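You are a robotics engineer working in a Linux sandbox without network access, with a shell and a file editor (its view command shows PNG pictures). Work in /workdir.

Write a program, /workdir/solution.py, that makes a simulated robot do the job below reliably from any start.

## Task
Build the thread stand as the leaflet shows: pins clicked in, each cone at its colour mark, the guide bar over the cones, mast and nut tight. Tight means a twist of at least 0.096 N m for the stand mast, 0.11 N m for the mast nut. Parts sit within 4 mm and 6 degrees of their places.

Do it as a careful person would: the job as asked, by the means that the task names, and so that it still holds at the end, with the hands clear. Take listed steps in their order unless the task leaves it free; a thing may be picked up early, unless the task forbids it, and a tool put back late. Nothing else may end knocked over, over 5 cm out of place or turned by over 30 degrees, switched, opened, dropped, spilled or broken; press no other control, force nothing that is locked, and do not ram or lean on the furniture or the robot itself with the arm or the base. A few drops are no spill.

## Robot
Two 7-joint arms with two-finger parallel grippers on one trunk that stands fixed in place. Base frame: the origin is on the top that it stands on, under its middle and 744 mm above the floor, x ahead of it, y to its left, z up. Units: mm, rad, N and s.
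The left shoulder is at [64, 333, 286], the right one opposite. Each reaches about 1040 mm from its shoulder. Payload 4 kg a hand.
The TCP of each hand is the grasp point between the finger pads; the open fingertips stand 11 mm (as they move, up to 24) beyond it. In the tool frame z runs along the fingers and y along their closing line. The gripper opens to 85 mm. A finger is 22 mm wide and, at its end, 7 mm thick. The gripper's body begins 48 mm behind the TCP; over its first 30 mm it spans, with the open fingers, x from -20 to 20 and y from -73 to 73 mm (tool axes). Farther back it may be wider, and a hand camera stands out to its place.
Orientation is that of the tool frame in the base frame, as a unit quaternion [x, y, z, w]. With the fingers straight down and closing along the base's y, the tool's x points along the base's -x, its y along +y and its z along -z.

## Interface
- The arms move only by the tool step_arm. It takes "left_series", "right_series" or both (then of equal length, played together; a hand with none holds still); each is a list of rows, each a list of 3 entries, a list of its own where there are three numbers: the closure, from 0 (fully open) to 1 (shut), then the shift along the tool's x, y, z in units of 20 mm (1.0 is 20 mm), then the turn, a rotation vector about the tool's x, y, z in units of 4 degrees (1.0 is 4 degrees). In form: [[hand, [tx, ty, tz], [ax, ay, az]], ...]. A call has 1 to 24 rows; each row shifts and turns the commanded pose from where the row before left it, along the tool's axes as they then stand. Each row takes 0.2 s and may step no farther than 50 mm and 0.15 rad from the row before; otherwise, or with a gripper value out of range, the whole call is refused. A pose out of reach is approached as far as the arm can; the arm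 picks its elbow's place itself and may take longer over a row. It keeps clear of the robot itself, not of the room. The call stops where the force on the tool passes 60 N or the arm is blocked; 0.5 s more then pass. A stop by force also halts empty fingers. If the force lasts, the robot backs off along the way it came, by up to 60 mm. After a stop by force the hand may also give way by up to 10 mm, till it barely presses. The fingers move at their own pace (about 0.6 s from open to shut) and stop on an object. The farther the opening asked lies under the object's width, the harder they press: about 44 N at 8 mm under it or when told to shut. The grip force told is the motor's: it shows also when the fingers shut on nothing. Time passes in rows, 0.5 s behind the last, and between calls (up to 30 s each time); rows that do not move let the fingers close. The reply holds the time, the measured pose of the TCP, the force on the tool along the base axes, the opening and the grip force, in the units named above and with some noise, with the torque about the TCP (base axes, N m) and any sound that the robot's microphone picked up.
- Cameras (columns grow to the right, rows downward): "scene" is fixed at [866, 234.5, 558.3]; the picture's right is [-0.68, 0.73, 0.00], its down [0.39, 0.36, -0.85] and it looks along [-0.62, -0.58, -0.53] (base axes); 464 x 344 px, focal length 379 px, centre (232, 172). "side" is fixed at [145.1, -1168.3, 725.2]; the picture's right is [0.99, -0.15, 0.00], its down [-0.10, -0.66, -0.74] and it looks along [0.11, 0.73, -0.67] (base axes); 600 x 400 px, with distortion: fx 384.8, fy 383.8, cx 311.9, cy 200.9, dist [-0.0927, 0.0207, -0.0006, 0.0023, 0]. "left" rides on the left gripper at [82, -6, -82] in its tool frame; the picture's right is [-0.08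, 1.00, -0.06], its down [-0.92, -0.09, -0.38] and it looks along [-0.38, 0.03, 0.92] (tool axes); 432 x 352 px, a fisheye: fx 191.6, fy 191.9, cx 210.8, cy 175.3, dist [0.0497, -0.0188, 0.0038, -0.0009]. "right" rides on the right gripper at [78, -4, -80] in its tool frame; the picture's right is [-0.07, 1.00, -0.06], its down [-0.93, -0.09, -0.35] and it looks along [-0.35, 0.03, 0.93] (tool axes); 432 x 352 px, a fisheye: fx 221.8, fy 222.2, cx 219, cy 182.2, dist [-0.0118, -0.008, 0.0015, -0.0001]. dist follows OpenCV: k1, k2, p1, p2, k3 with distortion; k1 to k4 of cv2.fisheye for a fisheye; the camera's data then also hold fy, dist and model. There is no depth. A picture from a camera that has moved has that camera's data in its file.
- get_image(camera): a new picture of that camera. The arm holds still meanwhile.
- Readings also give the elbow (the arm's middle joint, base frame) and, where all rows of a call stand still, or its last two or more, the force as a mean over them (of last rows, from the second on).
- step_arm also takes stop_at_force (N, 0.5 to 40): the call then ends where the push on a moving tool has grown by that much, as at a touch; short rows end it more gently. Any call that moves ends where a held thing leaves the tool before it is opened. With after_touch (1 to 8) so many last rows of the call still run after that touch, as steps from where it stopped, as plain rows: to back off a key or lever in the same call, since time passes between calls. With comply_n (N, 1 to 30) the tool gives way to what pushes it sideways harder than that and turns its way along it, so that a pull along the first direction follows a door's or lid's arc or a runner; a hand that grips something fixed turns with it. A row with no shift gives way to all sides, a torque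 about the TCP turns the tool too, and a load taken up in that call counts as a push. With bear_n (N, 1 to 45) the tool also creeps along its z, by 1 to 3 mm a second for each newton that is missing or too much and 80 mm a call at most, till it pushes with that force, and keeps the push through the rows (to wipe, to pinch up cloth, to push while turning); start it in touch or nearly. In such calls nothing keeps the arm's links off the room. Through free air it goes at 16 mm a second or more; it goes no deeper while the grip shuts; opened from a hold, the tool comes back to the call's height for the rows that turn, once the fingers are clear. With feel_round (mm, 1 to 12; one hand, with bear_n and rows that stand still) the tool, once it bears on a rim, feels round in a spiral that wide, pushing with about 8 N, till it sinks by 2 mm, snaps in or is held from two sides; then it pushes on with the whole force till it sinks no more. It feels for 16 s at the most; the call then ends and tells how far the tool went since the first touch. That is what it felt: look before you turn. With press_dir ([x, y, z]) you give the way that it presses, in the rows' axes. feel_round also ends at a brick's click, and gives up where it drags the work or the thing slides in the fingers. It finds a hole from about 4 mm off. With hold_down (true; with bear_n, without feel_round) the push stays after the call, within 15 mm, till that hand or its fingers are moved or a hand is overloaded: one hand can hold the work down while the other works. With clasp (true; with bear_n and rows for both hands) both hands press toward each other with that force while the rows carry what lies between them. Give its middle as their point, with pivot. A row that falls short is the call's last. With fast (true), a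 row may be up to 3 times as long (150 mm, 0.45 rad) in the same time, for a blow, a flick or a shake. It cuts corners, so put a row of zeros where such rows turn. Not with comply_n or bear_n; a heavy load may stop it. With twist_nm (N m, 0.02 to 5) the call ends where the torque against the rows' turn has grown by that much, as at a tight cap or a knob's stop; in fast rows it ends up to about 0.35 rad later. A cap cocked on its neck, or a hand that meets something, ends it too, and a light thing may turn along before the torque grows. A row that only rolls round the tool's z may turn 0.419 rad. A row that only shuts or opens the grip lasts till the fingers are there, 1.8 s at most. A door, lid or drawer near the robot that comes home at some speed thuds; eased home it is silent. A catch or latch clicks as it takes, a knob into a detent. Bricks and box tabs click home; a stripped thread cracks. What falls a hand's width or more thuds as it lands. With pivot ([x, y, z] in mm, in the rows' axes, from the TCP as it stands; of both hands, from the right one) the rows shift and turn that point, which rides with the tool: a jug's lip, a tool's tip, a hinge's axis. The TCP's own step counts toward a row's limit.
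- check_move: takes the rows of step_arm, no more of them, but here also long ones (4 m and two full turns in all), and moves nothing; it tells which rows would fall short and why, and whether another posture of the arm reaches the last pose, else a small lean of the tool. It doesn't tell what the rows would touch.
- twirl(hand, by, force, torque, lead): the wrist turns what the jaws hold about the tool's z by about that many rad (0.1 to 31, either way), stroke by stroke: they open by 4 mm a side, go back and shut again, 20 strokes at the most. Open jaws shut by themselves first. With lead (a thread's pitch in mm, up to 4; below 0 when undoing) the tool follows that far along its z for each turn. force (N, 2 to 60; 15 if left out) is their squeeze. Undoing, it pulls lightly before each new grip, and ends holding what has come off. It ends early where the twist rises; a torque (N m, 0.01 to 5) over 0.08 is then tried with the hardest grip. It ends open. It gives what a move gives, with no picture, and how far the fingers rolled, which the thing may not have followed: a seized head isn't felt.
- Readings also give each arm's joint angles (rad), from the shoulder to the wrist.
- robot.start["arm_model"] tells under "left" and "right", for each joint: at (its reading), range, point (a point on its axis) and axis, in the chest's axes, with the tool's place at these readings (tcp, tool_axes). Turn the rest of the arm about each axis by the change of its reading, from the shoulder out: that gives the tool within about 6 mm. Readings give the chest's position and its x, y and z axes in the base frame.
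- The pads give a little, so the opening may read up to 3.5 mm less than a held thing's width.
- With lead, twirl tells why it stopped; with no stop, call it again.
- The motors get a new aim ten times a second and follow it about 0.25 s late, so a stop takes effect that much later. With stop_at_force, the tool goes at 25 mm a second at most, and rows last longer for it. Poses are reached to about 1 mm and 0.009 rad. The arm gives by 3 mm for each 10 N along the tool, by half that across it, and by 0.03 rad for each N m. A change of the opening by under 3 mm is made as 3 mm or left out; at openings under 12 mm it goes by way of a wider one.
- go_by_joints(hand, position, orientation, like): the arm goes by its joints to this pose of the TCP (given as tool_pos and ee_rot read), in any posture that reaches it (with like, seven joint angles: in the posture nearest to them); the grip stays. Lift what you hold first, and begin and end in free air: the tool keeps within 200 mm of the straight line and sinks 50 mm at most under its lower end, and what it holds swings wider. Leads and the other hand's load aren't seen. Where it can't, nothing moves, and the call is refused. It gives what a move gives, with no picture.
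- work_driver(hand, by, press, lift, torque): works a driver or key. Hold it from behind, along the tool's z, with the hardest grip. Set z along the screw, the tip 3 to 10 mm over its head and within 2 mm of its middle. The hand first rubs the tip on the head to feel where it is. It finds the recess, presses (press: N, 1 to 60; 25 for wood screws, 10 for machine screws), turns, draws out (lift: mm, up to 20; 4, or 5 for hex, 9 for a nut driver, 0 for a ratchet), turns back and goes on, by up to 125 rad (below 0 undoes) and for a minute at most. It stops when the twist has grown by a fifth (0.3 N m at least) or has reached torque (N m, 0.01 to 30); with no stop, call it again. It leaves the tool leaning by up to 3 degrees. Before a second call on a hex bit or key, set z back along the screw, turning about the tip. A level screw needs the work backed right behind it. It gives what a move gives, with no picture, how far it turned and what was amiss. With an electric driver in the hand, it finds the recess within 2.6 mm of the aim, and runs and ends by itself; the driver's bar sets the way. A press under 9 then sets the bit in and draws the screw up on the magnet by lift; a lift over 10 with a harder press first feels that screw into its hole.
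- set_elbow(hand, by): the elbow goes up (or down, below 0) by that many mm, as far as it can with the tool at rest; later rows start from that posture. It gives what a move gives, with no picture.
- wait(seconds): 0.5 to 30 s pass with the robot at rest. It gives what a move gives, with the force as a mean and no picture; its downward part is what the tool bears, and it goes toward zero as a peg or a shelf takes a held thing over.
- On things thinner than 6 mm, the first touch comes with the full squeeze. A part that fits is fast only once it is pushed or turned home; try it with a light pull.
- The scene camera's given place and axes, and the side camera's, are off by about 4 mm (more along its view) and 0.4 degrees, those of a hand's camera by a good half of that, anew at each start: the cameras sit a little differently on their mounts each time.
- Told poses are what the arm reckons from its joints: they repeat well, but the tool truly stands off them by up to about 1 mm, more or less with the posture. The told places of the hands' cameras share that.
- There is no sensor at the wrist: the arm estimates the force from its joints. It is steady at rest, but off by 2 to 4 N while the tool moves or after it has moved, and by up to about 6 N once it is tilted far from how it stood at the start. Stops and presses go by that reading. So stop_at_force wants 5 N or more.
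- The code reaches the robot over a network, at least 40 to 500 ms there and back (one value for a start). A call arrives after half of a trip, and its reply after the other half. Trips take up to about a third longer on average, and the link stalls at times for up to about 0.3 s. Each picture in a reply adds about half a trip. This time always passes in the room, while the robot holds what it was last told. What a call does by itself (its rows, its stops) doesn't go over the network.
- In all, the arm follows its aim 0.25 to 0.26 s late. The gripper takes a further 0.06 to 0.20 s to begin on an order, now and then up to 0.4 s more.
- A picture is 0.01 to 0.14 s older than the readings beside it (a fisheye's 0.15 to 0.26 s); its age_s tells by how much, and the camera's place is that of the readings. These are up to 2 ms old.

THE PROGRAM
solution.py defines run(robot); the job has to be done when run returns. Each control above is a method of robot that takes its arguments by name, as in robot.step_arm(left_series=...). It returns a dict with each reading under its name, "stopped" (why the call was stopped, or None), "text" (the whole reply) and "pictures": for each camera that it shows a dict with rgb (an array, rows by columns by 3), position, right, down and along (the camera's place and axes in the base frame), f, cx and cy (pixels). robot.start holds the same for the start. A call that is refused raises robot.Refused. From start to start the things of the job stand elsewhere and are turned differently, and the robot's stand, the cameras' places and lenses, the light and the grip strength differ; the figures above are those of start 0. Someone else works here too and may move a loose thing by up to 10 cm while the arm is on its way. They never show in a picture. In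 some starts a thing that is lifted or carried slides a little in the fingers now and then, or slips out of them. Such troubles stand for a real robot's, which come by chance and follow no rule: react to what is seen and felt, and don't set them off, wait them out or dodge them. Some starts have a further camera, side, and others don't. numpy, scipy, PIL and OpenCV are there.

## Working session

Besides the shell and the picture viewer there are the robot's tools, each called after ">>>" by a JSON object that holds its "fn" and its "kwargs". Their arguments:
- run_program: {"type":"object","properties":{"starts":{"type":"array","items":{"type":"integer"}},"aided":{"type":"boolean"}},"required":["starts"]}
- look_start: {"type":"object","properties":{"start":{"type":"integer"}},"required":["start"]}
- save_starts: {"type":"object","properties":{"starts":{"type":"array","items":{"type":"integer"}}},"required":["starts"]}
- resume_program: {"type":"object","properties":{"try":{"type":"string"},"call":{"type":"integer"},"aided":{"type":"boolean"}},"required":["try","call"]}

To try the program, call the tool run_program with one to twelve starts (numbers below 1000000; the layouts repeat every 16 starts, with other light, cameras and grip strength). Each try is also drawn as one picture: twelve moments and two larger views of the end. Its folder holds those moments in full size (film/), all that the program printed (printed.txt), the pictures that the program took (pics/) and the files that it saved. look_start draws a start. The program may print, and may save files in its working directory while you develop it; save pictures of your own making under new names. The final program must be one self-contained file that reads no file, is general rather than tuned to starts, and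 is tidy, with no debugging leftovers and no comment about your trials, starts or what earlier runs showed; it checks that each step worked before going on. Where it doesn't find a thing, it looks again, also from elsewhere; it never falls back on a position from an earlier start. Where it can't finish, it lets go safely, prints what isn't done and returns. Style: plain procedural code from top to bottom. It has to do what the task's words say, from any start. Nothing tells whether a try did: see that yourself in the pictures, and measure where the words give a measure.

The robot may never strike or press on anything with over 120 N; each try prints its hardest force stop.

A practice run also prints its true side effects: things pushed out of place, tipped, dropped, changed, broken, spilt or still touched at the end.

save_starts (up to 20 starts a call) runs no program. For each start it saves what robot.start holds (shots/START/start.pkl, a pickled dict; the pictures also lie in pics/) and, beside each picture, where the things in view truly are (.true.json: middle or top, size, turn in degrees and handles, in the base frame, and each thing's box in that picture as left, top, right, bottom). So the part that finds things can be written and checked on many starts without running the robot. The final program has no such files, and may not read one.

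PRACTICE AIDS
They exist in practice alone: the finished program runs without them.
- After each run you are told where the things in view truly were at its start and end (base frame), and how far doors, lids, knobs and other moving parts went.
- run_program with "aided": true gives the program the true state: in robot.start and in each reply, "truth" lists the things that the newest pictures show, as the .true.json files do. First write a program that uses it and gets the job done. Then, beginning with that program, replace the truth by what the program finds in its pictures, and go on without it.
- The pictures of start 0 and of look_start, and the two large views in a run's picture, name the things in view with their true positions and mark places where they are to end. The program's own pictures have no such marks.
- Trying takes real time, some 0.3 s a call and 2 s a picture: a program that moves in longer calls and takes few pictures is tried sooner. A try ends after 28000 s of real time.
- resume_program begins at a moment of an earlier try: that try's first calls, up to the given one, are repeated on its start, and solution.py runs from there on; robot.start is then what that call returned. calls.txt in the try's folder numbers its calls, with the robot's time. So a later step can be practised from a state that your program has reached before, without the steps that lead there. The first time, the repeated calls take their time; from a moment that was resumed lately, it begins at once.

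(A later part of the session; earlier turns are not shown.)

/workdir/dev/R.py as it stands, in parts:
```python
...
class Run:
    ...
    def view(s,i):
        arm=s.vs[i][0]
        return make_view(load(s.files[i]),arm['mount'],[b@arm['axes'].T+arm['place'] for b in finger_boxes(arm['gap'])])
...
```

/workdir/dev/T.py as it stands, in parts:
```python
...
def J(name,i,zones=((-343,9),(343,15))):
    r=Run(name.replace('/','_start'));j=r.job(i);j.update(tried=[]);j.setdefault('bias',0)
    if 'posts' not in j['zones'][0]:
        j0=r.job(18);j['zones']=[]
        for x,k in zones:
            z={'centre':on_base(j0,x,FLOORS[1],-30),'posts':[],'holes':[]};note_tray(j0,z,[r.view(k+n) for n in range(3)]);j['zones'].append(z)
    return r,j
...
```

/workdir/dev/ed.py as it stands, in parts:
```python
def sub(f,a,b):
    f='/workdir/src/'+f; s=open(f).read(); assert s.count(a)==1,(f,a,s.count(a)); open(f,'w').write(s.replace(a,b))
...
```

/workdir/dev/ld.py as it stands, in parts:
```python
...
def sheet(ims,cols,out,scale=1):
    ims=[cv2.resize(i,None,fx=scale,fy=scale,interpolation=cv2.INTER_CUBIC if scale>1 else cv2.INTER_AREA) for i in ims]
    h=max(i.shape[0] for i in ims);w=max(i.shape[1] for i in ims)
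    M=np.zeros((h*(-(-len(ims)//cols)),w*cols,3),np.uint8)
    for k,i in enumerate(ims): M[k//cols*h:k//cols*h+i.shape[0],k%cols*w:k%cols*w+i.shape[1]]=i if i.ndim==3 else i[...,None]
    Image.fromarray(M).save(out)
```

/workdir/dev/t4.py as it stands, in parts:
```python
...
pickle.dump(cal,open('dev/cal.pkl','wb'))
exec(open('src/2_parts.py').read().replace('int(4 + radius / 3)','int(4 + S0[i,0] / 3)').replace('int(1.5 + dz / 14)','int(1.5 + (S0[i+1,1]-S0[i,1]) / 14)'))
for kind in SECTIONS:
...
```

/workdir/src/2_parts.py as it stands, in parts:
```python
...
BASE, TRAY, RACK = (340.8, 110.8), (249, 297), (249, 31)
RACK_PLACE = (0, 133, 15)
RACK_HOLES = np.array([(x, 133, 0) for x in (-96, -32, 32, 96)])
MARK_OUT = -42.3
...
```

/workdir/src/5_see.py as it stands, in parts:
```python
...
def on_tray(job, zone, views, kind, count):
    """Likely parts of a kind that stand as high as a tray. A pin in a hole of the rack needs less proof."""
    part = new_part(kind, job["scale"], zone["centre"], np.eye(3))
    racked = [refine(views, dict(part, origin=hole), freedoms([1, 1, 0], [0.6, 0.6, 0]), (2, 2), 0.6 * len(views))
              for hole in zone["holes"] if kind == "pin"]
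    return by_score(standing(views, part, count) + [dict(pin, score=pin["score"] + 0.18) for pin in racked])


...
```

```bash
cd /workdir && cat src/5_see.py
```

```text
# ---------------------------------------------------------------- finding things

# Per kind: how many there are and the least score of a real one.
KIT = {"cone": (4, 0.3), "pad": (4, 0.35), "holder": (4, 0.33), "bar": (1, 0.48), "mast": (1, 0.33),
       "nut": (1, 0.38), "pin": (4, 0.3)}
# The heights of the table, the trays and the base's top, and how far a part may stand above home.
FLOORS = (-BASE_THICK, TRAY_THICK - BASE_THICK, 0)
PLAY = 3.5
# The radius that is searched from one set of views, and how often all is searched in vain at most.
ZONE = 240
SEARCHES = 5
# The opening that keeps the fingers out of the camera's way.
LOOKING = 70


def look(arm):
    play(arm, still_rows(arm, 1), arm["aim"])
    picture = arm["robot"].get_image(camera=arm["hand"])["pictures"][arm["hand"]]
    keep_view(arm, picture)  # DEV
    return make_view(picture, arm["mount"], [box @ arm["axes"].T + arm["place"] for box in finger_boxes(arm["gap"])])


def look_from(job, poses):
    """Views from those of the poses that the arm can get to."""
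    views = []
    for place, axes in poses:
        try:
            approach(job, place, axes, job["arm"]["opening"] if job["held"] else LOOKING)
            views.append(dict(look(job["arm"]), pose=(place, axes)))
        except (Setback, job["arm"]["robot"].Refused) as why:
            log("no view", place, why)  # DEV
            continue
    return views


def overlook(arm, point, height):
    """A tool pose that has the camera above a point, or as near to that as is easy."""
    way = at_height(point - arm["shoulder"], 0)
    place = arm["shoulder"] + unit(way) * np.clip(np.linalg.norm(way) - 80, 170, 640)
    return at_height(place, height), tool_axes(heading(way), np.interp(np.linalg.norm(way), [270, 400], [0, 9]))


def wide_views(job, centre, turn=0.0):
    """Views from high up on three sides of a place."""
    arm, axes = job["arm"], job["base"]["axes"] @ upright(turn)
    poses = [overlook(arm, centre + axes @ [x, y, 0], job["base"]["origin"][2] + 245)
             for x, y in ((-80, -60), (0, 65), (80, -60))]
    return look_from(job, sorted(poses, key=lambda pose: apart(pose[0], arm["place"])))


def close_views(job, part, count):
    """Slanting views of a part from near by, from sides that differ as far as the arm's reach allows."""
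    arm, middle, poses = job["arm"], part_middle(part), []
    posts, far_side = np.vstack([obstacles(job), part_posts(part)]), heading(middle - arm["shoulder"])
    turned = [(abs(lean) / 5 + abs(yaw) / 50, tool_axes(far_side + yaw, lean))
              for yaw in range(-160, 181, 20) for lean in range(-48, 49, 16)]
    options = [(cost + back / 10, middle - axes @ [25, 0, part_top(part) - middle[2] + back], axes)
               for cost, axes in turned for back in (45, 80, 120, 180, 250)]

    def sight(place, axes):
        return unit(place + axes @ [80, 0, -80] - middle)

    options = [(cost + 30 * (sight(*pose) @ part["axes"][:, 2]) ** 16, *pose) for cost, *pose in options]
    for _ in range(count):
        cost, *pose = best_pose(job, options, LOOKING, posts, 30)
        if cost < np.inf:
            poses.append(pose)
            options = [(cost + 40 * np.exp(-8 * np.square(sight(*other) - sight(*pose)).sum()), *other)
                       for cost, *other in options]
    poses.sort(key=lambda pose: (heading(pose[1][:, 0]) - far_side + 170) % 360)
    return look_from(dict(job, loose=job["loose"] + [part]), poses)


def fit_base(views, origin, yaw, scale, spread, reaches):
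    """The base as it fits the views. The spread is of x, y, z, yaw and scale (mm at its ends), and the mount."""
    def scene(values):
        return [(remount(view, values[5:]), base_outline(scale + values[4] / 170), origin + values[:3],
                 upright(yaw + values[3] / 170)) for view in views]

    values = fit(scene, spread, reaches)
    _, outline, origin, axes = scene(values)[0]
    match = score([item[0] for item in scene(values)], outline, origin[None], axes[None], 0.8)[0]
    return {"score": match, "origin": origin, "axes": axes, "outline": outline, "yaw": yaw + values[3] / 170,
            "scale": scale + values[4] / 170, "mount": values[5:]}


def search_base(view, centre, reach):
    found = [fit_base([view], origin, yaw, 0.96, [10, 10, 8, 10, 3] + [0.01] * 6, (5, 4, 3, 2))
             for origin, yaw in flat_candidates([view], base_outline(0.96), np.eye(3), centre, reach, 6)]
    return max(found, key=lambda base: base["score"])


def find_base(robot):
    """Both hands look over the table; gives the arm next to the base, and the base."""
    arms = sorted((new_arm(robot, hand) for hand in ("left", "right")), key=lambda arm: -abs(arm["place"][1]))
    for x, y in ((300, 420), (220, 560), (330, 330)):
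        found = []
        for arm in arms:
            place = np.array([x, y * np.sign(arm["shoulder"][1]), 370.0])
            swing(arm, place, tool_axes(0), posture(arm, place, tool_axes(0)))
            found.append(search_base(look(arm), at_height(place, 15), 450))
        base = max(found, key=lambda base: base["score"])
        if base["score"] > 0.42:
            return min(arms, key=lambda arm: apart(arm["shoulder"], base["origin"])), base
    raise Setback("the base was not found")


def measure_base(job):
    """Looks at the base from all sides, which gives its place and size and the camera's true mount."""
    base = job["base"]
    views = look_from(job, [overlook(job["arm"], on_base(job, 0, 0, -100), 280)])
    if views:
        base = search_base(views[0], base["origin"], 130)
    outward = np.degrees(base["yaw"]) - 90
    views += look_from(job, [(base["origin"] + base["axes"] @ [0, -out, high], tool_axes(outward + yaw, lean))
                             for yaw, lean, out, high in ((150, 25, 20, 115), (90, 0, 80, 125), (0, -15, 20, 135),
                                                          (0, -40, 0, 105), (-90, 0, 80, 125), (-150, 25, 20, 115))])
    base = fit_base(views, base["origin"], base["yaw"], base["scale"], [20, 20, 8, 20, 5, 3, 3, 3, 1, 1, 1],
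                    (12, 8, 6, 4, 3, 2, 2, 2))
    log("base", {k: v for k, v in base.items() if k not in ("outline", "axes")})  # DEV
    if base["score"] < 0.45:
        raise Setback("the base could not be measured")
    job.update(base=base, scale=base["scale"])
    job["arm"]["mount"] = base["mount"]
    views = [remount(view, base["mount"]) for view in views]
    job["marks"] = {seat: colour_at(views, lambda eye: on_base(job, seat, 0, MARK_OUT)) for seat in SEATS}


def colour_at(views, spot):
    """The shares of red, green and blue at the point spot(eye)."""
    colours = [np.ones(3) / 3]
    for view in views:
        pixel = project(view, spot(view["position"])[None])
        if sample(view["open"], pixel)[0] > 0.9:
            rgb = sample(view["rgb"], pixel)[0] + 1
            colours += [rgb / rgb.sum()] * 2
    return np.median(colours, 0)


def thread_colour(job, views, cone):
    axis = cone["axes"][:, 2]
    middle = cone["origin"] + 70 * job["scale"] * axis
    return colour_at(views, lambda eye: middle + 21 * job["scale"] * unit(np.cross(np.cross(axis, eye - middle), axis)))


def missing(job, kind):
    return KIT[kind][0] - sum(part["kind"] == kind for part in job["loose"] + job["built"])


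def by_score(parts):
    return sorted(parts, key=lambda part: -part["score"])


def forget(job, parts):
    job["loose"] = [part for part in job["loose"] if not any(part is other for other in parts)]


def standing(views, part, count):
    """Likely places of a part that is the right way up, round about and as high as its origin."""
    floor, least = part["origin"], 0.6 * len(views)
    if part["kind"] == "bar":
        return [refine(views, dict(part, origin=origin - BAR_THICK * UP, axes=upright(yaw)),
                       freedoms([5, 5, 4], [0, 2, 2], upright(yaw)), (6, 4, 3, 2, 2), least)
                for view in views[:2]
                for origin, yaw in flat_candidates([view], part["outline"], np.eye(3), floor + 14 * UP, ZONE, 3)]
    ways = freedoms([5, 5, 0.5], [0.6, 0.6, 0] if part["kind"] in ("pin", "mast") else ZERO)
    return [refine(views, guess, ways, (3, 2, 2), least)
            for guess in likeliest(views, part, grid_about(floor, ZONE, 3.0), np.eye(3), count, least)]


def overlap(part, other):
    return clearance(part_posts(part)[:1, [0, 1, 3]] - 5 * UP, part_posts(other)) < 3


def note_tray(job, zone, views):
    """Notes the posts of a zone's tray. The one with the holders has a rack with holes for the pins."""
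    views, least, scale = [without(view, job["loose"]) for view in views], 0.4 * len(views), job["scale"]
    has_rack = len(zone["holes"]) > 0 or any(part["kind"] == "holder" and apart(part["origin"], zone["centre"]) < 130
                                             for part in job["loose"] if not part["stray"])
    guesses = likeliest(views, {"outline": tray_outline(scale, has_rack)}, grid_about(zone["centre"], 110, 4.0)[:, None],
                        upright(np.radians(np.arange(-24, 25, 1.5))) @ job["base"]["axes"], 20, least)
    tray = by_score(refine(views, guess, freedoms([4, 4, 0], UP), reaches, least)
                    for guess in guesses for reaches in ((6, 4, 3, 2), (3, 2, 2)))[0]
    log("tray", tray["score"], (tray["origin"] - job["base"]["origin"]) @ job["base"]["axes"], has_rack)  # DEV
    if tray["score"] > 0.4:
        zone["posts"] = [slab_posts(tray, scale, TRAY), slab_posts(tray, scale, RACK, RACK_PLACE)][:1 + has_rack]
        zone["holes"] = tray["origin"] + scale * RACK_HOLES @ tray["axes"].T if has_rack else []


def on_tray(job, zone, views, kind, count):
    """Likely parts of a kind that stand as high as a tray. A pin in a hole of the rack needs less proof."""
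    part = new_part(kind, job["scale"], zone["centre"], np.eye(3))
    racked = [refine(views, dict(part, origin=hole), freedoms([1, 1, 0], [0.6, 0.6, 0]), (2, 2), 0.6 * len(views))
              for hole in zone["holes"] if kind == "pin"]
    return by_score(standing(views, part, count) + [dict(pin, score=pin["score"] + 0.18) for pin in racked])


def survey(job, x, y):
    """Looks over a zone, keeps its pictures and, if it is a tray's, notes the parts that are plain to see."""
    centre = on_base(job, x, FLOORS[1], y)
    views = wide_views(job, centre)
    zone = {"centre": centre, "views": [dict(view, edges=None, slopes=None) for view in views], "posts": [], "holes": []}
    job["zones"].append(zone)
    if not views or not x:
        return
    for kind, (count, least) in KIT.items():
        if kind == "pin":
            note_tray(job, zone, views)
        found = on_tray(job, zone, views, kind, count + 4)
        log("detect", kind, np.array([part["score"] for part in found]))  # DEV
        for part in found:
            if missing(job, kind) and part["score"] > least + 0.05 and not any(overlap(part, other) for other in job["loose"]):
                job["loose"].append(dict(part, colour=thread_colour(job, views, part), stray=False,
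                                         score=part_score(views, part, 0.6 * len(views))))
    log("loose", [(part["kind"], part["origin"]) for part in job["loose"]])  # DEV


def note_bias(job):
    """The pads lie with their weave along their rows; this sets their axes on the bias."""
    pads = [part for part in job["loose"] if part["kind"] == "pad"]
    rows = [job["base"]["axes"][:, 0]] + [a["origin"] - b["origin"] for a in pads for b in pads
                                          if 0 < apart(a["origin"], b["origin"]) < 100]
    job["bias"] = np.angle(np.exp(4j * np.radians([heading(row) for row in rows])).sum()) / 4 + np.pi / 4
    for pad in pads:
        pad["axes"] = upright(job["bias"])


def fallen(job, views, kind, centre):
    """Likely parts of a kind, standing or lying, in views of what has changed about a place.

    A pin is traced from its black foot, as its shaft looks like any straight edge.
    """
    part, least, guesses = bare_part(kind, job["scale"], centre, np.eye(3)), 0.6 * len(views), []
    floors = [at_height(centre, on_base(job, 0, level)[2]) for level in FLOORS]
    for floor in floors:
        guesses += standing(views, dict(part, origin=floor), 2)
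        if kind in ("mast", "holder", "cone"):
            foot = floor + part["spine"][:, 3].max() * UP
            guesses += [dict(part, origin=origin, axes=upright(yaw) @ LYING[kind])
                        for origin, yaw in flat_candidates(views, part["outline"], LYING[kind], foot, ZONE + 60, 5)]
    if kind == "pin":
        spots = np.vstack([grid_about(floors[0] + z * UP, ZONE + 40, 3.0) for z in range(6, 42, 7)])
        black = sum(sample(view["blackened"] * view["open"], project(view, spots)) for view in views)
        axes = rotation(grid_about(np.zeros(3), 2.2, 0.04))
        for i in strongest(spots, black, 15, 4):
            guesses += likeliest(views, part, spots[i] - 7 * axes[:, :, 2], axes, 1, least)
    return [refine(views, guess, freedoms([4, 4, 3], [3, 3, 3]), (4, 3, 2, 2), least) for guess in guesses]


def settled(job, views, part):
    """A lying part at rest on a floor and clear of its neighbours, if it fits the views about as well there."""
    level = part_turned(part, upright(np.radians(heading(part["axes"][:, 2]))) @ LYING[part["kind"]] @ part["axes"].T)
    floor = level["origin"] + min((on_base(job, 0, z)[2] - part_bottom(level) for z in FLOORS), key=abs) * UP
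    level = refine(views, likeliest(views, level, grid_about(floor, 6, 1), level["axes"], 1, 0.5 * len(views))[0],
                   freedoms([3, 3, 0], [0, 0, 3]), (3, 2, 2), 0.5 * len(views))
    if level["score"] < part["score"] - 0.07:
        return part
    posts = obstacles(job, above=part_bottom(level) + 2)
    shift = max(grid_about(np.zeros(3), 6, 1),
                key=lambda shift: min(room(part_points(level) + shift, posts), 0) - np.linalg.norm(shift) / 2)
    return dict(level, origin=level["origin"] + shift, score=part["score"])


def examine(job, guesses, views):
    """A part's exact pose in close views. Each guess is tried tilted, shifted and, if it lies, end for end."""
    guesses = guesses + [part_turned(guess, upright(np.pi)) for guess in guesses if part_tilt(guess) > 60]
    ways, least = freedoms([5, 5, 5], [6, 6, 6]), 0.5 * len(views)
    rough = by_score(refine(views, part_turned(guess, tilt), ways, (8, 6, 4), least)
                     for guess in guesses for tilt in rotation(grid_about(np.zeros(3), 0.5, 0.25)))
    found = []
    for guess in rough[:8]:
        along = guess["origin"] + np.arange(-20, 21)[:, None] * guess["axes"][:, 0 if guess["kind"] == "bar" else 2]
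        guess = refine(views, likeliest(views, guess, along, guess["axes"], 1, least)[0], ways, (3, 2), least)
        for end in (0, guess["spine"][-1, 2]):
            axes = guess["axes"] @ rotation(grid_about(np.zeros(3), 0.4, 0.02))
            origins = guess["origin"] + end * (guess["axes"] - axes)[:, :, 2]
            guess = refine(views, likeliest(views, guess, origins, axes, 1, least)[0], ways, (3, 2, 2), least)
        found.append(guess)
    part = by_score(found)[0]
    if part["kind"] in LYING and part_tilt(part) > 60:
        part = settled(job, views, part)
    log("examined", part["kind"], part["score"], part["origin"], part["axes"][:, 2], "bottom", part_bottom(part) - job["base"]["origin"][2], np.array([g["score"] * np.sign(g["axes"][:, 2] @ part["axes"][:, 2]) for g in found])); show(views[-1], part)  # DEV
    if part["kind"] == "bar":
        return part
    level = unit(np.cross(UP, part["axes"][:, 2]))
    tilt = np.radians(part_tilt(part)) * (part_tilt(part) > 6 or part["kind"] in ("pin", "mast"))
    yaw = job["bias"] if part["kind"] == "pad" else np.radians(heading(level) - 90)
    return dict(part, axes=rotation(tilt * level) @ upright(yaw))


def is_real(views, part):
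    """Whether a part fits close views well; a pin that is not upright also has to show its black foot."""
    foot = part["origin"] + np.array([[4], [7], [10]]) * part["axes"][:, 2]
    black = np.mean([sample(blackness(view), project(view, foot)).max() for view in views])
    log("black", black)  # DEV
    return part["score"] > KIT[part["kind"]][1] and (part["kind"] != "pin" or part_tilt(part) < 12 or black > 0.45)


def confirm(job, guesses, far_views):
    """Takes a close look at the likeliest two of some guesses of one kind, and notes what is real."""
    for _ in range(2):
        if not guesses or not missing(job, guesses[0]["kind"]):
            return
        here = [apart(part_middle(guess), part_middle(guesses[0])) < 30 for guess in guesses]
        views = [without(view, job["loose"] + job["built"]) for view in (close_views(job, guesses[0], 3) + far_views)[:4]]
        part = examine(job, [guess for guess, near in zip(guesses, here) if near][:2], views)
        if is_real(views, part):
            job["loose"].append(dict(part, colour=thread_colour(job, views, part), stray=True))
        guesses = [guess for guess, near in zip(guesses, here) if not near]


def review(job, zone):
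    """Looks over a zone as at first, and forgets the parts that have gone. Gives what has changed."""
    olds = sorted(zone["views"], key=lambda old: apart(old["pose"][0], job["arm"]["place"]))
    pairs = [(view, old) for old in olds for view in look_from(job, [old["pose"]])]
    views = [view for view, _ in pairs]
    if views and zone["posts"]:
        note_tray(job, zone, views)
        forget(job, [part for part in job["loose"] if not part["stray"] and apart(part["origin"], zone["centre"]) < ZONE
                     and part_score(views, part, 0.6 * len(views)) < 0.4 * part["score"]])
    return views, [changes(view, old, grid_about(zone["centre"], 160, 40)) for view, old in pairs]


def search(job, zone, turn):
    """Looks for the missing parts in a zone: by what has changed there or, with a turn, from new sides."""
    views, news = (wide_views(job, zone["centre"], turn), []) if turn else review(job, zone)
    for kind in KIT:
        if views and missing(job, kind):
            whole, changed = ([without(view, job["loose"] + job["built"]) for view in some] for some in (views, news))
            guesses = [dict(guess, score=guess["score"] * 0.6) for guess in on_tray(job, zone, whole, kind, 3)]
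            guesses += fallen(job, changed, kind, zone["centre"]) if changed else []
            log("search", kind, zone["centre"], turn, [(round(g["score"], 2), g["origin"].round(), round(part_tilt(g))) for g in by_score(guesses)[:5]])  # DEV
            confirm(job, [guess for guess in by_score(guesses) if guess["score"] > 0.09], views)


def find_missing(job, kind):
    """Looks for the parts of a kind that are unaccounted for, beginning where one was last."""
    lost, job["lost"] = job["lost"], None
    if lost and kind == "pad":
        job["bias"] = np.radians(heading(lost["axes"][:, 0]) + 40 * lost["stray"])
    near = lost or next((part for part in job["loose"] if part["kind"] == kind), job["base"])
    for turn in (0, 1 + job["in vain"]):
        for zone in sorted(job["zones"], key=lambda zone: apart(zone["centre"], near["origin"])):
            if missing(job, kind) and job["in vain"] < SEARCHES:
                search(job, zone, turn)
    job["in vain"] += missing(job, kind) > 0


def shift_stand(job, views, guess):
    """Fits the base to views and takes along what is built on it. Tells whether it was seen."""
    hiding = job["built"] + job["loose"] + ([carried(job)] if job["held"] else [])
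    old = job["base"]
    new = refine([without(view, hiding) for view in views], guess, freedoms([4, 4, 0], [0, 0, 1.5]), (8, 5, 3, 2, 2), 0.15)
    log("stand", new["score"], new["origin"] - old["origin"], np.degrees(rotation_vector(new["axes"] @ old["axes"].T)[2]))  # DEV
    if new["score"] < 0.4:
        return False
    for part in job["built"]:
        part.update(in_room(in_tool(part, old["origin"], old["axes"]), new["origin"], new["axes"]))
    job["base"] = dict(new, seen_from_above=len(views) > 1)
    return True


def track_stand(job, view):
    """Follows the stand if it has shifted; where it is not seen, looks for it from above."""
    base = job["base"]
    if not shift_stand(job, [view], base) and not base.get("seen_from_above"):
        views = wide_views(job, on_base(job, 0, 0, -100))
        if views:
            found = by_score(search_base(view, base["origin"], ZONE) for view in views)[0]
            shift_stand(job, views, dict(base, origin=at_height(found["origin"], base["origin"][2]), axes=found["axes"]))
        raise Setback("the stand was not where it had been")


def check_grip(job, view, seat):
    """Sees how the part sits in the fingers. If it has slid, its way to the seat is planned anew."""
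    arm, held, part = job["arm"], job["held"], carried(job)
    seen = refine([view], part, freedoms([1, 0.5, 0], [0, 0, part["kind"] == "bar"], arm["axes"]), (5, 4, 3, 3), 0.2)
    tips = arm["place"] + 13 * arm["axes"][:, 2]
    swivels = rotation(np.radians(np.arange(-24, 25, 1.5))[:, None] * arm["axes"][:, 1])
    origins = tips + swivels @ (part["origin"] - tips) - np.arange(20)[:, None, None] * UP
    slid = refine([view], likeliest([view], part, origins, swivels @ part["axes"], 1, 0.2)[0],
                  freedoms([0.7, 0.5, 2], [0, 2, 0], arm["axes"]), (4, 3, 3), 0.2)
    log("held", seen["score"], (seen["origin"] - part["origin"]) @ arm["axes"], "free", slid["score"], (slid["origin"] - part["origin"]) @ arm["axes"], np.degrees(rotation_vector(slid["axes"] @ part["axes"].T)) @ arm["axes"]); show(view, seen, job["base"])  # DEV
    has_slid = slid["score"] > max(0.33, seen["score"] + (0.05 if held["missed"] else 0.22))
    if has_slid or seen["score"] > 0.2:
        held.update(in_tool(slid if has_slid else seen, arm["place"], arm["axes"]))
    if has_slid:
        goal = plan_put(job, held, seat)[1]
        held.update(goal=goal or held["source"], to_seat=bool(goal), missed=False)
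        raise Setback(f"the {part['kind']} slid in the fingers")


def inspect(job, part):
    """Looks at a part on its mate; gives how far above home it stands."""
    def seen_in(views):
        least, (entry, lowest, home) = 0.3 * len(views), LEVELS[part["kind"]]
        ways = freedoms([1, 1, 3], {"bar": [0, 0, 3], "pin": [1, 1, 0], "mast": [0.5, 0.5, 0]}.get(part["kind"], ZERO))
        low, high = (refine(views, likeliest(views, part, part["origin"] + np.arange(top)[:, None] * UP, part["axes"],
                                             1, least)[0], ways, (5, 4, 3, 2), least)
                     for top in (lowest - home + 2, entry - home))
        log("placed", low["score"], low["origin"] - part["origin"], np.degrees(rotation_vector(low["axes"] @ part["axes"].T)), "high", high["score"], high["origin"][2] - part["origin"][2]); show(views[-1], low)  # DEV
        seen = high if high["score"] > low["score"] + 0.15 else low
        return seen["score"], seen["origin"][2] - part["origin"][2]

    view = look(job["arm"])
    track_stand(job, view)
    match, rise = seen_in([view])
    if match < 0.25 or rise > LEVELS[part["kind"]][1] - LEVELS[part["kind"]][2] + PLAY:
        match, rise = seen_in([view] + close_views(job, part, 2))
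    if match < 0.17:
        job["lost"] = job["built"].pop()
        raise Setback(f"the {part['kind']} is not on its seat")
    return rise
```

```bash
cd /workdir && cat src/6_job.py src/9_dev.py dev/f2.py dev/build.sh
```

```text
# ---------------------------------------------------------------- the job

STEPS = [("mast", 0.0), *((kind, SEATS[i]) for kind in ("pin", "pad", "holder", "cone") for i in (1, 2, 0, 3)),
         ("bar", 0.0), ("nut", 0.0)]
# The twists asked, round by round; all are over what counts as tight. The mast gets more than the
# nut, so that it does not turn on with the nut. Fingers that slip come to the lower ones.
TWISTS = {"mast": [0.18] * 7 + [0.15, 0.13] + [0.115] * 3, "nut": [0.15] * 9 + [0.13] * 3}
PITCH = 1.2


def choose(job, kind, seat):
    """Plans the grip of the best loose part for a seat. Strays come first, as they may be in the way."""
    parts = [part for part in job["loose"] if part["kind"] == kind]
    if kind == "cone" and parts:
        free = [x for other, x in STEPS[len(job["built"]):] if other == "cone"]
        unlike = [[np.linalg.norm(job["marks"][x] - part["colour"]) for x in free] for part in parts]
        parts = [parts[i] for i, j in zip(*linear_sum_assignment(unlike)) if free[j] == seat]
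    if not parts:
        raise Setback(f"no {kind} for this seat is in sight")
    plans = [plan for part in parts if (plan := plan_take(job, part, seat) or plan_shift(job, part, seat))]
    plans = plans or [plan for part in parts if (plan := plan_drag(job, part) or plan_clearing(job, part, seat))]
    if not plans:
        forget(job, parts)
        job["lost"] = parts[0]
        raise Setback(f"no grip suits the {kind}")
    return min(plans, key=lambda plan: plan["cost"] - 60 * plan["part"]["stray"])


def drag(job, plan):
    """Draws a part along under the shut fingers."""
    arm, (place, axes) = job["arm"], plan["pose"]
    log("drag", plan["part"]["kind"], place, plan["way"])  # DEV
    job["tried"].append((plan["part"]["origin"], axes))
    approach(job, place + 30 * UP, axes, 0)
    forget(job, [plan["part"]])
    job["lost"] = dict(plan["part"], stray=False)
    steer(arm, ZERO, place + 3 * UP, stop_at_force=8)
    if steer(arm, ZERO, place - 12 * UP, stop_at_force=5, step=1):
        move(arm, arm["aim"][0] + plan["way"], step=4, bear_n=6, press_dir=(-arm["axes"][2]).tolist())
    log("dragged", arm["place"] - place)  # DEV
    move(arm, arm["place"] + 50 * UP)


def take(job, plan):
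    """Picks a part up."""
    arm, part, kind, (place, axes) = job["arm"], plan["part"], plan["part"]["kind"], plan["pose"]
    width, opening, at_floor = grip_of(job, part)[1], plan["opening"], grip_place(job, part, axes)[1]
    log("plan", kind, plan["cost"], "lean", np.degrees(np.arcsin(axes[:, 0] @ part["axes"][:, 2])), "tilt", part_tilt(part), plan["to_seat"], plan["goal"]["origin"] - job["base"]["origin"])  # DEV
    job["tried"].append((part["origin"], axes))
    approach(job, at_height(place, part_top(part) + 40), axes, opening)
    ways = freedoms([3, 3, 0], [0, 0, 1 if kind == "bar" or part_tilt(part) > 5 else 0])
    seen = refine([look(arm)], part, ways, (6, 4, 3, 2, 2), 0.3)
    log("hover", kind, seen["score"], seen["origin"] - part["origin"]); show(None, seen)  # DEV
    forget(job, [part])
    job["lost"] = part
    if seen["score"] < 0.2:
        raise Setback(f"the {kind} is not where it was")

    place, axes = tool_for(in_tool(part, place, axes), seen)
    check_way(job, move(arm, at_height(place, part_top(part) + 32), axes))
    if steer(arm, ZERO, place + 3 * at_floor * UP, stop_at_force=10) and arm["place"][2] > place[2] + 4:
        raise Setback(f"the fingers met something above the {kind}")
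    if at_floor:
        steer(arm, ZERO, place - 5 * UP, stop_at_force=5, step=1)
        log("floor", arm["place"] - place)  # DEV
        if arm["place"][2] > place[2] + 3:
            raise Setback(f"the fingers met something beside the {kind}")
        move(arm, at_height(arm["aim"][0], arm["place"][2] + tip_reach(width) - tip_reach(opening) + 0.8))
    set_opening(arm, width - (5 if kind == "pad" else 10))
    log("gap", arm["gap"], width, arm["squeeze"])  # DEV
    if abs(arm["gap"] + 1.5 - width) > 4:
        set_opening(arm, opening)
        raise Setback(f"the fingers did not close on the {kind}")
    held = in_tool(seen, arm["place"], arm["axes"])
    job.update(lost=None, held=dict(held, origin=held["origin"] * [1, 0, 1], opening=opening, source=seen,
                                    goal=plan["goal"], to_seat=plan["to_seat"], missed=False))
    check_way(job, move(arm, place + 30 * UP, step=15))


def release(job, opening, top):
    """Opens the fingers and lifts them clear of a height."""
    job["held"] = None
    set_opening(job["arm"], opening)
    move(job["arm"], at_height(job["arm"]["place"], max(top + 45, job["arm"]["place"][2])))


def set_down(job, goal):
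    """Puts the held part down loose at a pose."""
    place, axes = tool_for(job["held"], goal)
    travel(job, place + 50 * UP, axes)
    steer(job["arm"], ZERO, place - 3 * UP, stop_at_force=6, step=3)
    part = carried(job)
    release(job, part["opening"], part_top(part))
    job["lost"] = dict(part, stray=False)


def lower(job, seat):
    """Brings the held part over its mate and lowers it on."""
    arm, held, kind = job["arm"], job["held"], job["held"]["kind"]
    entry = LEVELS[kind][0]
    travel(job, *tool_for(held, dict(held["goal"], origin=on_base(job, seat, entry + 30))))
    view = look(arm)
    check_hold(job)
    track_stand(job, view)
    fault(job, "slide")  # DEV
    check_grip(job, view, seat)
    fault(job, "offset"); fault(job, "hover")  # DEV
    for height in (entry + 12, entry + 7, entry + 3):
        check_way(job, steer(arm, held["origin"], on_base(job, seat, height), stop_at_force=10))
    log("off", carried(job)["origin"] - on_base(job, seat, entry))  # DEV
    bottom = at_height(on_base(job, seat, 0), held["goal"]["origin"][2] - (5 if kind in TWISTS else 0))
    for feel in (False, True):
        if feel:
            play(arm, still_rows(arm, 2), bear_n=8, feel_round=4, press_dir=(-arm["axes"][2]).tolist())
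        else:
            steer(arm, held["origin"], bottom, stop_at_force=8)
        check_hold(job)
        log("depth", on_base(job, seat, entry)[2] - carried(job)["origin"][2], "over home", carried(job)["origin"] - on_base(job, seat, LEVELS[kind][2]))  # DEV
        if carried(job)["origin"][2] < on_base(job, seat, entry - 4)[2]:
            return
    held["missed"] = True
    raise Setback(f"the {kind} did not go on")


def put(job, seat):
    """Puts the held part on its mate and lets go. One that slips right above it may well be on, too."""
    arm, held = job["arm"], job["held"]
    arm["clicks"] = 0
    try:
        lower(job, seat)
    except Setback:
        if job["held"] or apart(job["lost"]["origin"], on_base(job, seat, 0)) > 10:
            raise
    if held["kind"] in TWISTS and arm["axes"][2, 2] < -0.999:
        move(arm, arm["aim"][0], arm["aim"][1] @ upright(0.5))
    home = on_base(job, seat, LEVELS[held["kind"]][2])
    job["built"].append(dict(new_part(held["kind"], job["scale"], home, job["base"]["axes"]), seat=seat, stray=True))
    job["lost"] = None
    release(job, held["opening"], max(part_top(part) for part in job["built"] if part["seat"] == seat) + 6)


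def screw(job, part):
    """Turns a part down its thread till it is tight. Between rounds the arm unwinds in free air."""
    arm, opening = job["arm"], grip_of(job, part)[2]
    axes = tool_axes(heading(part["origin"] - arm["shoulder"]) + 75)
    place = grip_place(job, part, axes)[0] + 3 * UP
    for twist in TWISTS[part["kind"]]:
        approach(job, at_height(place, part_top(part) + 40), axes, opening)
        check_way(job, steer(arm, ZERO, place, stop_at_force=10))
        end = str(take_reply(arm, arm["robot"].twirl(hand=arm["hand"], by=5.2, torque=twist, lead=PITCH))["stopped"])
        release(job, opening, part_top(part))
        if "rose to the torque" in end:
            return
        if "hold nothing" in end:
            break
    raise Setback(f"the {part['kind']} does not get tight")


def press(job, part, rise):
    """Presses a part home with the fingertips, a pin till it clicks. Gives how far above home it is felt."""
    arm, is_pin = job["arm"], part["kind"] == "pin"
    opening, most = (0, 47) if is_pin else (17, 7)
    top, tip = at_height(part["origin"], part_top(part)), tip_reach(opening) * UP
    turned = [(lean, tool_axes(yaw, lean)) for lean in range(-32, 33, 4) for yaw in range(0, 360, 15)]
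    options = [(abs(lean) + np.linalg.norm(rotation_vector(axes.T @ arm["axes"])), top - axes @ tip, axes)
               for lean, axes in turned]
    others = dict(job, built=[other for other in job["built"] if other["seat"] != part["seat"]])
    _, place, axes = best_pose(job, options, opening, obstacles(others, above=top[2] - 9), 50)
    if place is None:
        raise Setback(f"the {part['kind']}'s top is out of reach")
    clear = max(top[2] + rise, *(part_top(other) for other in job["built"] if other["seat"] == part["seat"]))
    approach(job, place + (clear - top[2] + 15) * UP, axes, opening)
    steer(arm, tip, top + (rise + 4) * UP, stop_at_force=8)
    rest, felt = arm["force"][2], rise + 4
    for _ in range(int(rise / 2.5) + 16):
        last = is_pin and arm["clicks"]
        stopped = steer(arm, tip, top + (felt - 2.5) * UP)
        felt = (arm["place"] + arm["axes"] @ tip - top)[2]
        if last or stopped or felt < -5 or arm["force"][2] - rest > most:
            break
    log("pressed", np.degrees(np.arccos(-axes[2, 2])), arm["place"] + arm["axes"] @ tip - top, arm["clicks"], arm["force"][2] - rest)  # DEV
    move(arm, place + (felt + 3) * UP, step=8)
    move(arm, at_height(place, clear + 45))
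    set_opening(arm, 30)
    if is_pin and not arm["clicks"] and not -3 < felt < 0:
        raise Setback("the pin did not click")
    return felt


def square_bar(job, bar):
    """Checks that the bar has not turned with the nut; if it has, the fingers pinch it back in line."""
    arm, (_, width, _) = job["arm"], grip_of(job, bar)
    options = [(abs(lean), on_base(job, x, LEVELS["bar"][2]) + 6 * UP, bar["axes"] @ tool_axes(yaw, lean))
               for x in (-90, 90) for yaw in (0, 180) for lean in range(-24, 25, 8)]
    _, place, axes = best_pose(job, options, 85, obstacles(job, bar), 50)
    if place is None:
        raise Setback("the bar is out of reach")
    approach(job, place + 50 * UP, axes, 85)
    views, turns = [without(look(arm), job["built"][-1:])], upright(np.radians(np.arange(-60, 61)))
    seen = refine(views, likeliest(views, bar, bar["origin"], turns @ bar["axes"], 1, 0.3)[0],
                  freedoms([1, 1, 0], [0, 0, 2]), least=0.3)
    skew = np.degrees(rotation_vector(seen["axes"] @ bar["axes"].T)[2])
    log("skew", seen["score"], skew); show(views[-1], seen)  # DEV
    if abs(skew) > 3:
        across = tool_for(in_tool(bar, place, axes), seen)
        check_way(job, move(arm, across[0] + 50 * UP, across[1]) or move(arm, across[0], stop_at_force=8))
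        move(arm, place, axes, stop_at_force=8)
        set_opening(arm, width + 1)
        release(job, width + 14, part_top(bar) + 20)
        raise Setback("the bar had turned")


def fasten(job, part):
    """Makes sure that a part on its mate is home and holds."""
    rise = inspect(job, part)
    if part["kind"] in TWISTS:
        screw(job, part)
        rise = inspect(job, part)
    elif part["kind"] == "pin" or rise > PLAY:
        rise = press(job, part, rise)
        inspect(job, part)
    if rise > PLAY:
        raise Setback(f"the {part['kind']} is not home")
    if part["kind"] == "nut":
        square_bar(job, job["built"][-2])


def install(job, kind, seat):
    """Does one step of the leaflet, going on after each setback from how things then stand."""
    arm, done = job["arm"], len(job["built"])
    for _ in range(14):
        log("=====", kind, seat, _); keep_job(job, kind, seat)  # DEV
        try:
            if len(job["built"]) == done and not job["held"]:
                find_missing(job, kind)
                plan = choose(job, kind, seat)
                if "way" in plan:
                    drag(job, plan)
                    continue
                take(job, plan)
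            if job["held"] and not job["held"]["to_seat"]:
                set_down(job, job["held"]["goal"])
                continue
            if job["held"]:
                put(job, seat)
            fasten(job, job["built"][-1])
            return
        except (Setback, arm["robot"].Refused) as why:
            print(f"Setback with the {kind}: {why}")
            log("SETBACK", why)  # DEV
            back_off(arm)
    raise Setback(f"the {kind} could not be fitted")


def back_off(arm):
    if arm["place"][2] < 300:
        move(arm, arm["place"] + 50 * UP)


def let_go(job):
    """Puts a held part back where it came from, or else straight down."""
    arm = job["arm"]
    try:
        set_down(job, job["held"]["source"])
    except (Setback, arm["robot"].Refused):
        if job["held"]:
            move(arm, at_height(arm["place"], on_base(job, 0, -BASE_THICK)[2]), stop_at_force=6)
            release(job, job["held"]["opening"], part_top(carried(job)))


def run(robot):
    job = {"zones": [], "loose": [], "built": [], "tried": [], "held": None, "lost": None, "in vain": 0}
    left = list(STEPS)
    try:
        arm, base = find_base(robot)
        job.update(arm=arm, base=base, scale=base["scale"])
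        job["leaflet"] = [(*(base["origin"] + base["axes"] @ [x, 245, 0])[:2], 50, 270) for x in range(-150, 151, 50)]
        measure_base(job)
        log("marks", job["marks"]); DEVS["job"] = job  # DEV
        for x, y in ((343, -30), (0, -60), (-343, -30)):
            survey(job, x, y)
        note_bias(job)
        while left:
            install(job, *left[0])
            left.pop(0)
        print("The thread stand is built.")
    except (Setback, robot.Refused) as why:
        print(f"Not done: {why}. Still to fit: {', '.join(kind for kind, _ in left)}.")
        if job["held"]:
            let_go(job)
    if "arm" in job:
        back_off(job["arm"])


import pickle  # DEV
np.set_printoptions(precision=2, suppress=True, linewidth=200, legacy="1.25")
DEVS = {"views": 0, "jobs": 0, "shows": 0}
def log(*a):
    with open("log.txt", "a") as f: print(*[round(float(x), 2) if isinstance(x, (float, np.floating)) else x for x in a], file=f)
def trace(arm, r):
    if arm["robot"].__class__.__name__ == "Fake": return
    h = arm["hand"]
    extra = [l.split("; the commanded")[0].replace("the force on the tool changed by as much as was asked", "TOUCH") for l in r["text"].split("\n") if not l.startswith(("left", "right", "chest", "clock", "stops so", "head pan"))]
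    log("   .", r["clock"], h[0], r[h + "_tool_pos"], "F", r[h + "_wrist_force"], "g", r[h + "_finger_gap"], r[h + "_finger_force"], "q", arm["joints"].round(1), *extra)
def strip(x):
    if isinstance(x, dict): return {k: strip(v) for k, v in x.items() if k not in ("robot", "outline", "source", "goal", "views")}
    if isinstance(x, list): return [strip(v) for v in x]
    return x
def dump(tag, x):
    with open("dev.pkl", "ab") as f: pickle.dump((tag, x), f)
def keep_view(arm, picture):
    log("  view", DEVS["views"]); DEVS["views"] += 1
    dump("view", (strip(arm), strip(DEVS.get("job"))))
def keep_job(job, kind, seat):
    DEVS["job"] = job
    log("  wall", round(__import__("os").path.getmtime("log.txt")) % 100000, "MB", __import__("resource").getrusage(0).ru_maxrss // 1024)
    dump("job", (kind, seat, strip(job)))
def show(view, *parts):
    dump("show", (DEVS["views"] - 1, strip(list(parts))))
FAULTS = {}
def fault(job, what, stops=None):
    if not job["held"]: return
    key = (len(job["built"]), what); arm = job["arm"]
    if key not in FAULTS: return
    o = arm["opening"]
    if what == "carry" and FAULTS[key][1]:
        f, v = FAULTS[key]
        fine = np.vstack([np.linspace(a, b, 100) for a, b in zip(stops, stops[1:])])
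        i = int(f * len(fine))
        for joints in [*stops[1:i // 100 + 1], fine[i]]:
            if np.abs(joints - arm["joints"]).max() > 0.05: swing(arm, *forward(arm, joints)[:2], joints)
        rows = []
        for k in range(4):
            p0, a0 = arm["aim"]
            while i < len(fine) - 1 and np.linalg.norm(forward(arm, fine[i])[0] - p0) < v * 0.2 and np.linalg.norm(rotation_vector(a0.T @ forward(arm, fine[i])[1])) < 0.1: i += 1
            if k == 1: arm["opening"] = job["held"]["opening"]
            pose = forward(arm, fine[i])[:2]
            rows += rows_to(arm, *pose, 49); arm["aim"] = pose
        play(arm, rows, arm["aim"]); set_opening(arm, job["held"]["opening"]); set_opening(arm, o)
    elif what in ("carry", "hover"):
        set_opening(arm, job["held"]["opening"]); set_opening(arm, o)
    if what == "slide": job["held"]["origin"] = job["held"]["origin"] + 6 * arm["axes"][2]
    if what == "offset": job["held"]["origin"] = job["held"]["origin"] + [0, 3, 0]
    log("FAULT", key, FAULTS.pop(key)); print("fault", key[0])
    check_hold(job)

_note_bias, _screw, _fasten, _install = note_bias, screw, fasten, install
SEARCHES = 1
def note_bias(job):
    _note_bias(job)
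    rng = np.random.default_rng(int(abs(job["base"]["origin"][0]) * 1000))
    steps = GROUPS[int(rng.integers(len(GROUPS)))]
    for step in steps:
        u = rng.random()
        if step == 0 and rng.random() < 0.5: continue
        if u < 0.15: FAULTS[step, "hover"] = 1
        else: FAULTS[step, "carry"] = (round(rng.random() * 0.75, 2), 0 if u < 0.33 else int(rng.integers(40, 200)))
    DEVS["last"] = steps[-1]
    log("faults", FAULTS)
GROUPS = [[0, 1, 2, 3, 4], [1, 2, 3, 4, 5, 6, 7, 8], [5, 7, 9, 10, 11, 12, 13, 14], [12, 13, 14, 15, 16, 17, 18], [14, 16, 17, 18]]
def install(job, kind, seat):
    if len(job["built"]) > DEVS["last"]: raise Setback("dev end")
    _install(job, kind, seat)
def fasten(job, part):
    if part["kind"] == "nut": return square_bar(job, job["built"][-2])
    _fasten(job, part)
_release = release
def release(job, opening, top):
    if job["held"] and job["held"]["kind"] == "bar" and job["built"][-1]["kind"] == "bar":
        move(job["arm"], job["arm"]["aim"][0], upright(0.2) @ job["arm"]["aim"][1])
    _release(job, opening, top)
cd /workdir && cat src/[0-9]*.py "$@" > solution.py && python -m py_compile solution.py && rm -rf __pycache__
```

```bash
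cd /workdir/dev && cat ed.py && cat p9.py && cat T.py
```

```text
def sub(f,a,b):
    f='/workdir/src/'+f; s=open(f).read(); assert s.count(a)==1,(f,a,s.count(a)); open(f,'w').write(s.replace(a,b))
def cut(f,a,b,new):
    f='/workdir/src/'+f; s=open(f).read(); i=s.index(a); j=s.index(b,i) if b else len(s); open(f,'w').write(s[:i]+new+s[j:])
from T import *
for s in range(48,60):
    r,j=J(f'017/{s}',18,((-343,9),));z=j['zones'][0];vs=[r.view(k) for k in (9,10,11)]
    f=on_tray(j,z,vs,'pin',8);H=z['holes'];u=unit(H[3]-H[0]);A=np.stack([u,np.cross(UP,u)],1)
    for p in f[:8]:
        k=np.argmin([apart(h,p['origin']) for h in H]);print(f"{p['score']:.2f}",k,*((p['origin']-H[k])@A).round().astype(int),end='; ')
    print()
from R import *
import S,time
S.log=lambda *a:print('   ',*[round(float(x),2) if isinstance(x,(float,np.floating)) else x for x in a]); S.show=lambda *a:0
def J(name,i,zones=((-343,9),(343,15))):
    r=Run(name.replace('/','_start'));j=r.job(i);j.update(tried=[]);j.setdefault('bias',0)
    if 'posts' not in j['zones'][0]:
        j0=r.job(18);j['zones']=[]
        for x,k in zones:
            z={'centre':on_base(j0,x,FLOORS[1],-30),'posts':[],'holes':[]};note_tray(j0,z,[r.view(k+n) for n in range(3)]);j['zones'].append(z)
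    return r,j
def changed(r,j,idx):
    olds=[r.view(k) for k in range(9,18)];out=[]
    for i in idx:
        v=r.view(i);k=int(np.argmin([np.linalg.norm(o['position']-v['position']) for o in olds]))
        c=r.vs[i][1]['zones'][k//3]['centre'];out.append(without(changes(v,olds[k],grid_about(c,160,40)),j['loose']+j['built']))
    return out,c
def D(v,ps): return draw(v,[(p['outline'],p['origin'],p['axes']) for p in ps])
```

```bash
cd /workdir/dev && python - <<'E'
from ed import *
sub('2_parts.py','RACK_PLACE = (0, 133, 15)\nRACK_HOLES = np.array([(x, 133, 0)','RACK_PLACE = (0, 120.5, 15)\nRACK_HOLES = np.array([(x, 120.5, 0)')
E
cat S.py | head; time python p9.py; cat p7.py
```

```text
import glob,pickle,json
for _f in sorted(glob.glob('/workdir/src/[0-9]*.py')): exec(compile(open(_f).read(),_f,'exec'))
from ld import *
def log(*a): pass
class Fake:
    def __init__(s,n): s.start=pickle.load(open(f'/workdir/shots/{n%16}/start.pkl','rb'))
def truth(n):
    T={}
    for f in glob.glob(f'/workdir/shots/{n}/pics/*.true.json'):
        for t in json.load(open(f))['things']: T[(t['name'],tuple(t['centre']))]=t
    tray 0.61 [-326.31  -58.55  -13.44] True
0.69 3 0 0; 0.60 1 0 0; 0.59 2 0 0; 0.51 3 -1 -1; 0.45 0 0 0; 0.43 1 -1 -1; 0.41 2 -1 -1; 0.27 0 0 -1; 
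    tray 0.68 [-308.63  -48.08  -13.72] True
0.71 3 0 -1; 0.68 2 0 0; 0.59 1 0 0; 0.53 3 0 -1; 0.50 2 0 -1; 0.41 1 1 0; 0.40 0 2 -21; 0.32 3 108 -149; 
    tray 0.57 [-326.25  -51.44  -13.48] True
0.56 2 0 -1; 0.40 3 12 21; 0.39 2 0 -1; 0.29 0 -2 -29; 0.27 1 0 0; 0.26 3 136 -120; 0.25 3 124 -121; 0.25 3 0 0; 
    tray 0.58 [-335.28  -46.91  -13.25] True
0.70 3 0 0; 0.60 1 0 0; 0.59 2 0 -1; 0.52 3 0 -1; 0.49 0 -1 -1; 0.42 1 -1 0; 0.41 2 -1 -1; 0.17 0 -92 -30; 
    tray 0.6 [-330.2   -16.13  -13.09] True
0.52 2 -2 19; 0.50 1 0 -1; 0.47 3 -4 20; 0.46 0 0 0; 0.33 1 -1 -1; 0.30 3 145 -167; 0.28 0 0 -1; 0.28 0 -126 -69; 
    tray 0.61 [-312.86  -14.41  -13.76] True
0.57 2 0 0; 0.39 2 0 -1; 0.38 3 -4 21; 0.37 1 11 -22; 0.29 0 5 20; 0.25 1 0 0; 0.24 3 0 0; 0.23 3 106 -156; 
    tray 0.6 [-312.83   -3.89  -13.12] True
0.54 2 0 0; 0.44 1 7 19; 0.43 3 -5 -21; 0.36 2 0 -1; 0.36 0 1 -21; 0.26 0 0 0; 0.25 1 0 0; 0.24 0 -115 -102; 
    tray 0.69 [-308.39  -26.54  -13.48] True
0.61 1 0 -1; 0.48 0 0 0; 0.45 3 3 -22; 0.44 1 0 -1; 0.42 2 13 21; 0.30 0 0 -1; 0.26 2 0 0; 0.20 3 103 -178; 
    tray 0.58 [-309.33  -28.7   -13.72] True
0.68 3 0 0; 0.64 2 0 0; 0.58 1 0 0; 0.51 0 0 0; 0.50 3 0 -1; 0.46 2 0 0; 0.41 1 -1 -1; 0.33 0 0 -1; 
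    tray 0.64 [-288.19  -80.81  -13.04] True
0.66 2 -1 -1; 0.65 3 0 -1; 0.61 1 0 0; 0.49 2 -1 -1; 0.46 3 0 -1; 0.43 1 0 0; 0.36 0 -9 -21; 0.22 3 120 -122; 
    tray 0.64 [-300.74   -3.79  -13.  ] True
0.58 3 -1 0; 0.57 2 -1 0; 0.57 0 0 -1; 0.54 1 0 0; 0.41 3 -1 0; 0.40 2 -2 0; 0.39 0 0 -1; 0.36 1 0 0; 
    tray 0.57 [-310.46  -38.39  -13.54] True
0.61 1 0 -1; 0.60 2 0 0; 0.51 0 -1 0; 0.43 1 0 -1; 0.42 2 -1 -1; 0.37 3 -4 23; 0.33 0 -1 0; 0.22 3 119 -154; 
from R import *
ims=[]
for name in sys.argv[1:]:
    r=Run(name.replace('/','_start'));j=r.job(18);print(name,j['scale'])
    for x,idx in ((-343,(9,10,11)),(343,(15,16,17))):
        c=on_base(j,x,FLOORS[1],-30);g=np.arange(-215,215,1.)
        X,Y=np.meshgrid(g,-g);P=c+np.stack([X,Y,0*X],-1)@j['base']['axes'].T
        t=w=0
        for i in idx:
            v=r.view(i);px=project(v,P);o=sample(v['open'],px)[...,None];t=t+o*sample(v['rgb'],px);w=w+o
        im=(t/(w+1e-6)).astype(np.uint8)
        for k in range(-200,201,50): cv2.line(im,(k+215,0),(k+215,6),(0,0,255));cv2.line(im,(0,k+215),(6,k+215),(0,0,255))
        ims.append(im)
sheet(ims[::2]+ims[1::2],len(ims)//2,'a.png',1)
real	0m41.728s
user	0m43.796s
sys	0m0.864s
```

```bash
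cd /workdir/dev && cat > p15.py <<'E'
from T import *
ims=[]
for s in (50,53):
    r,j=J(f'017/{s}',18,((-343,9),));z=j['zones'][0];vs=[r.view(k) for k in (9,10,11)]
    f=on_tray(j,z,vs,'pin',8)
    ims+=[v['rgb'].astype(np.uint8) for v in vs]
sheet(ims,3,'a.png',1.5)
E
python p15.py
```

```text
    tray 0.57 [-326.25  -51.44  -13.48] True
    tray 0.61 [-312.86  -14.41  -13.76] True
```

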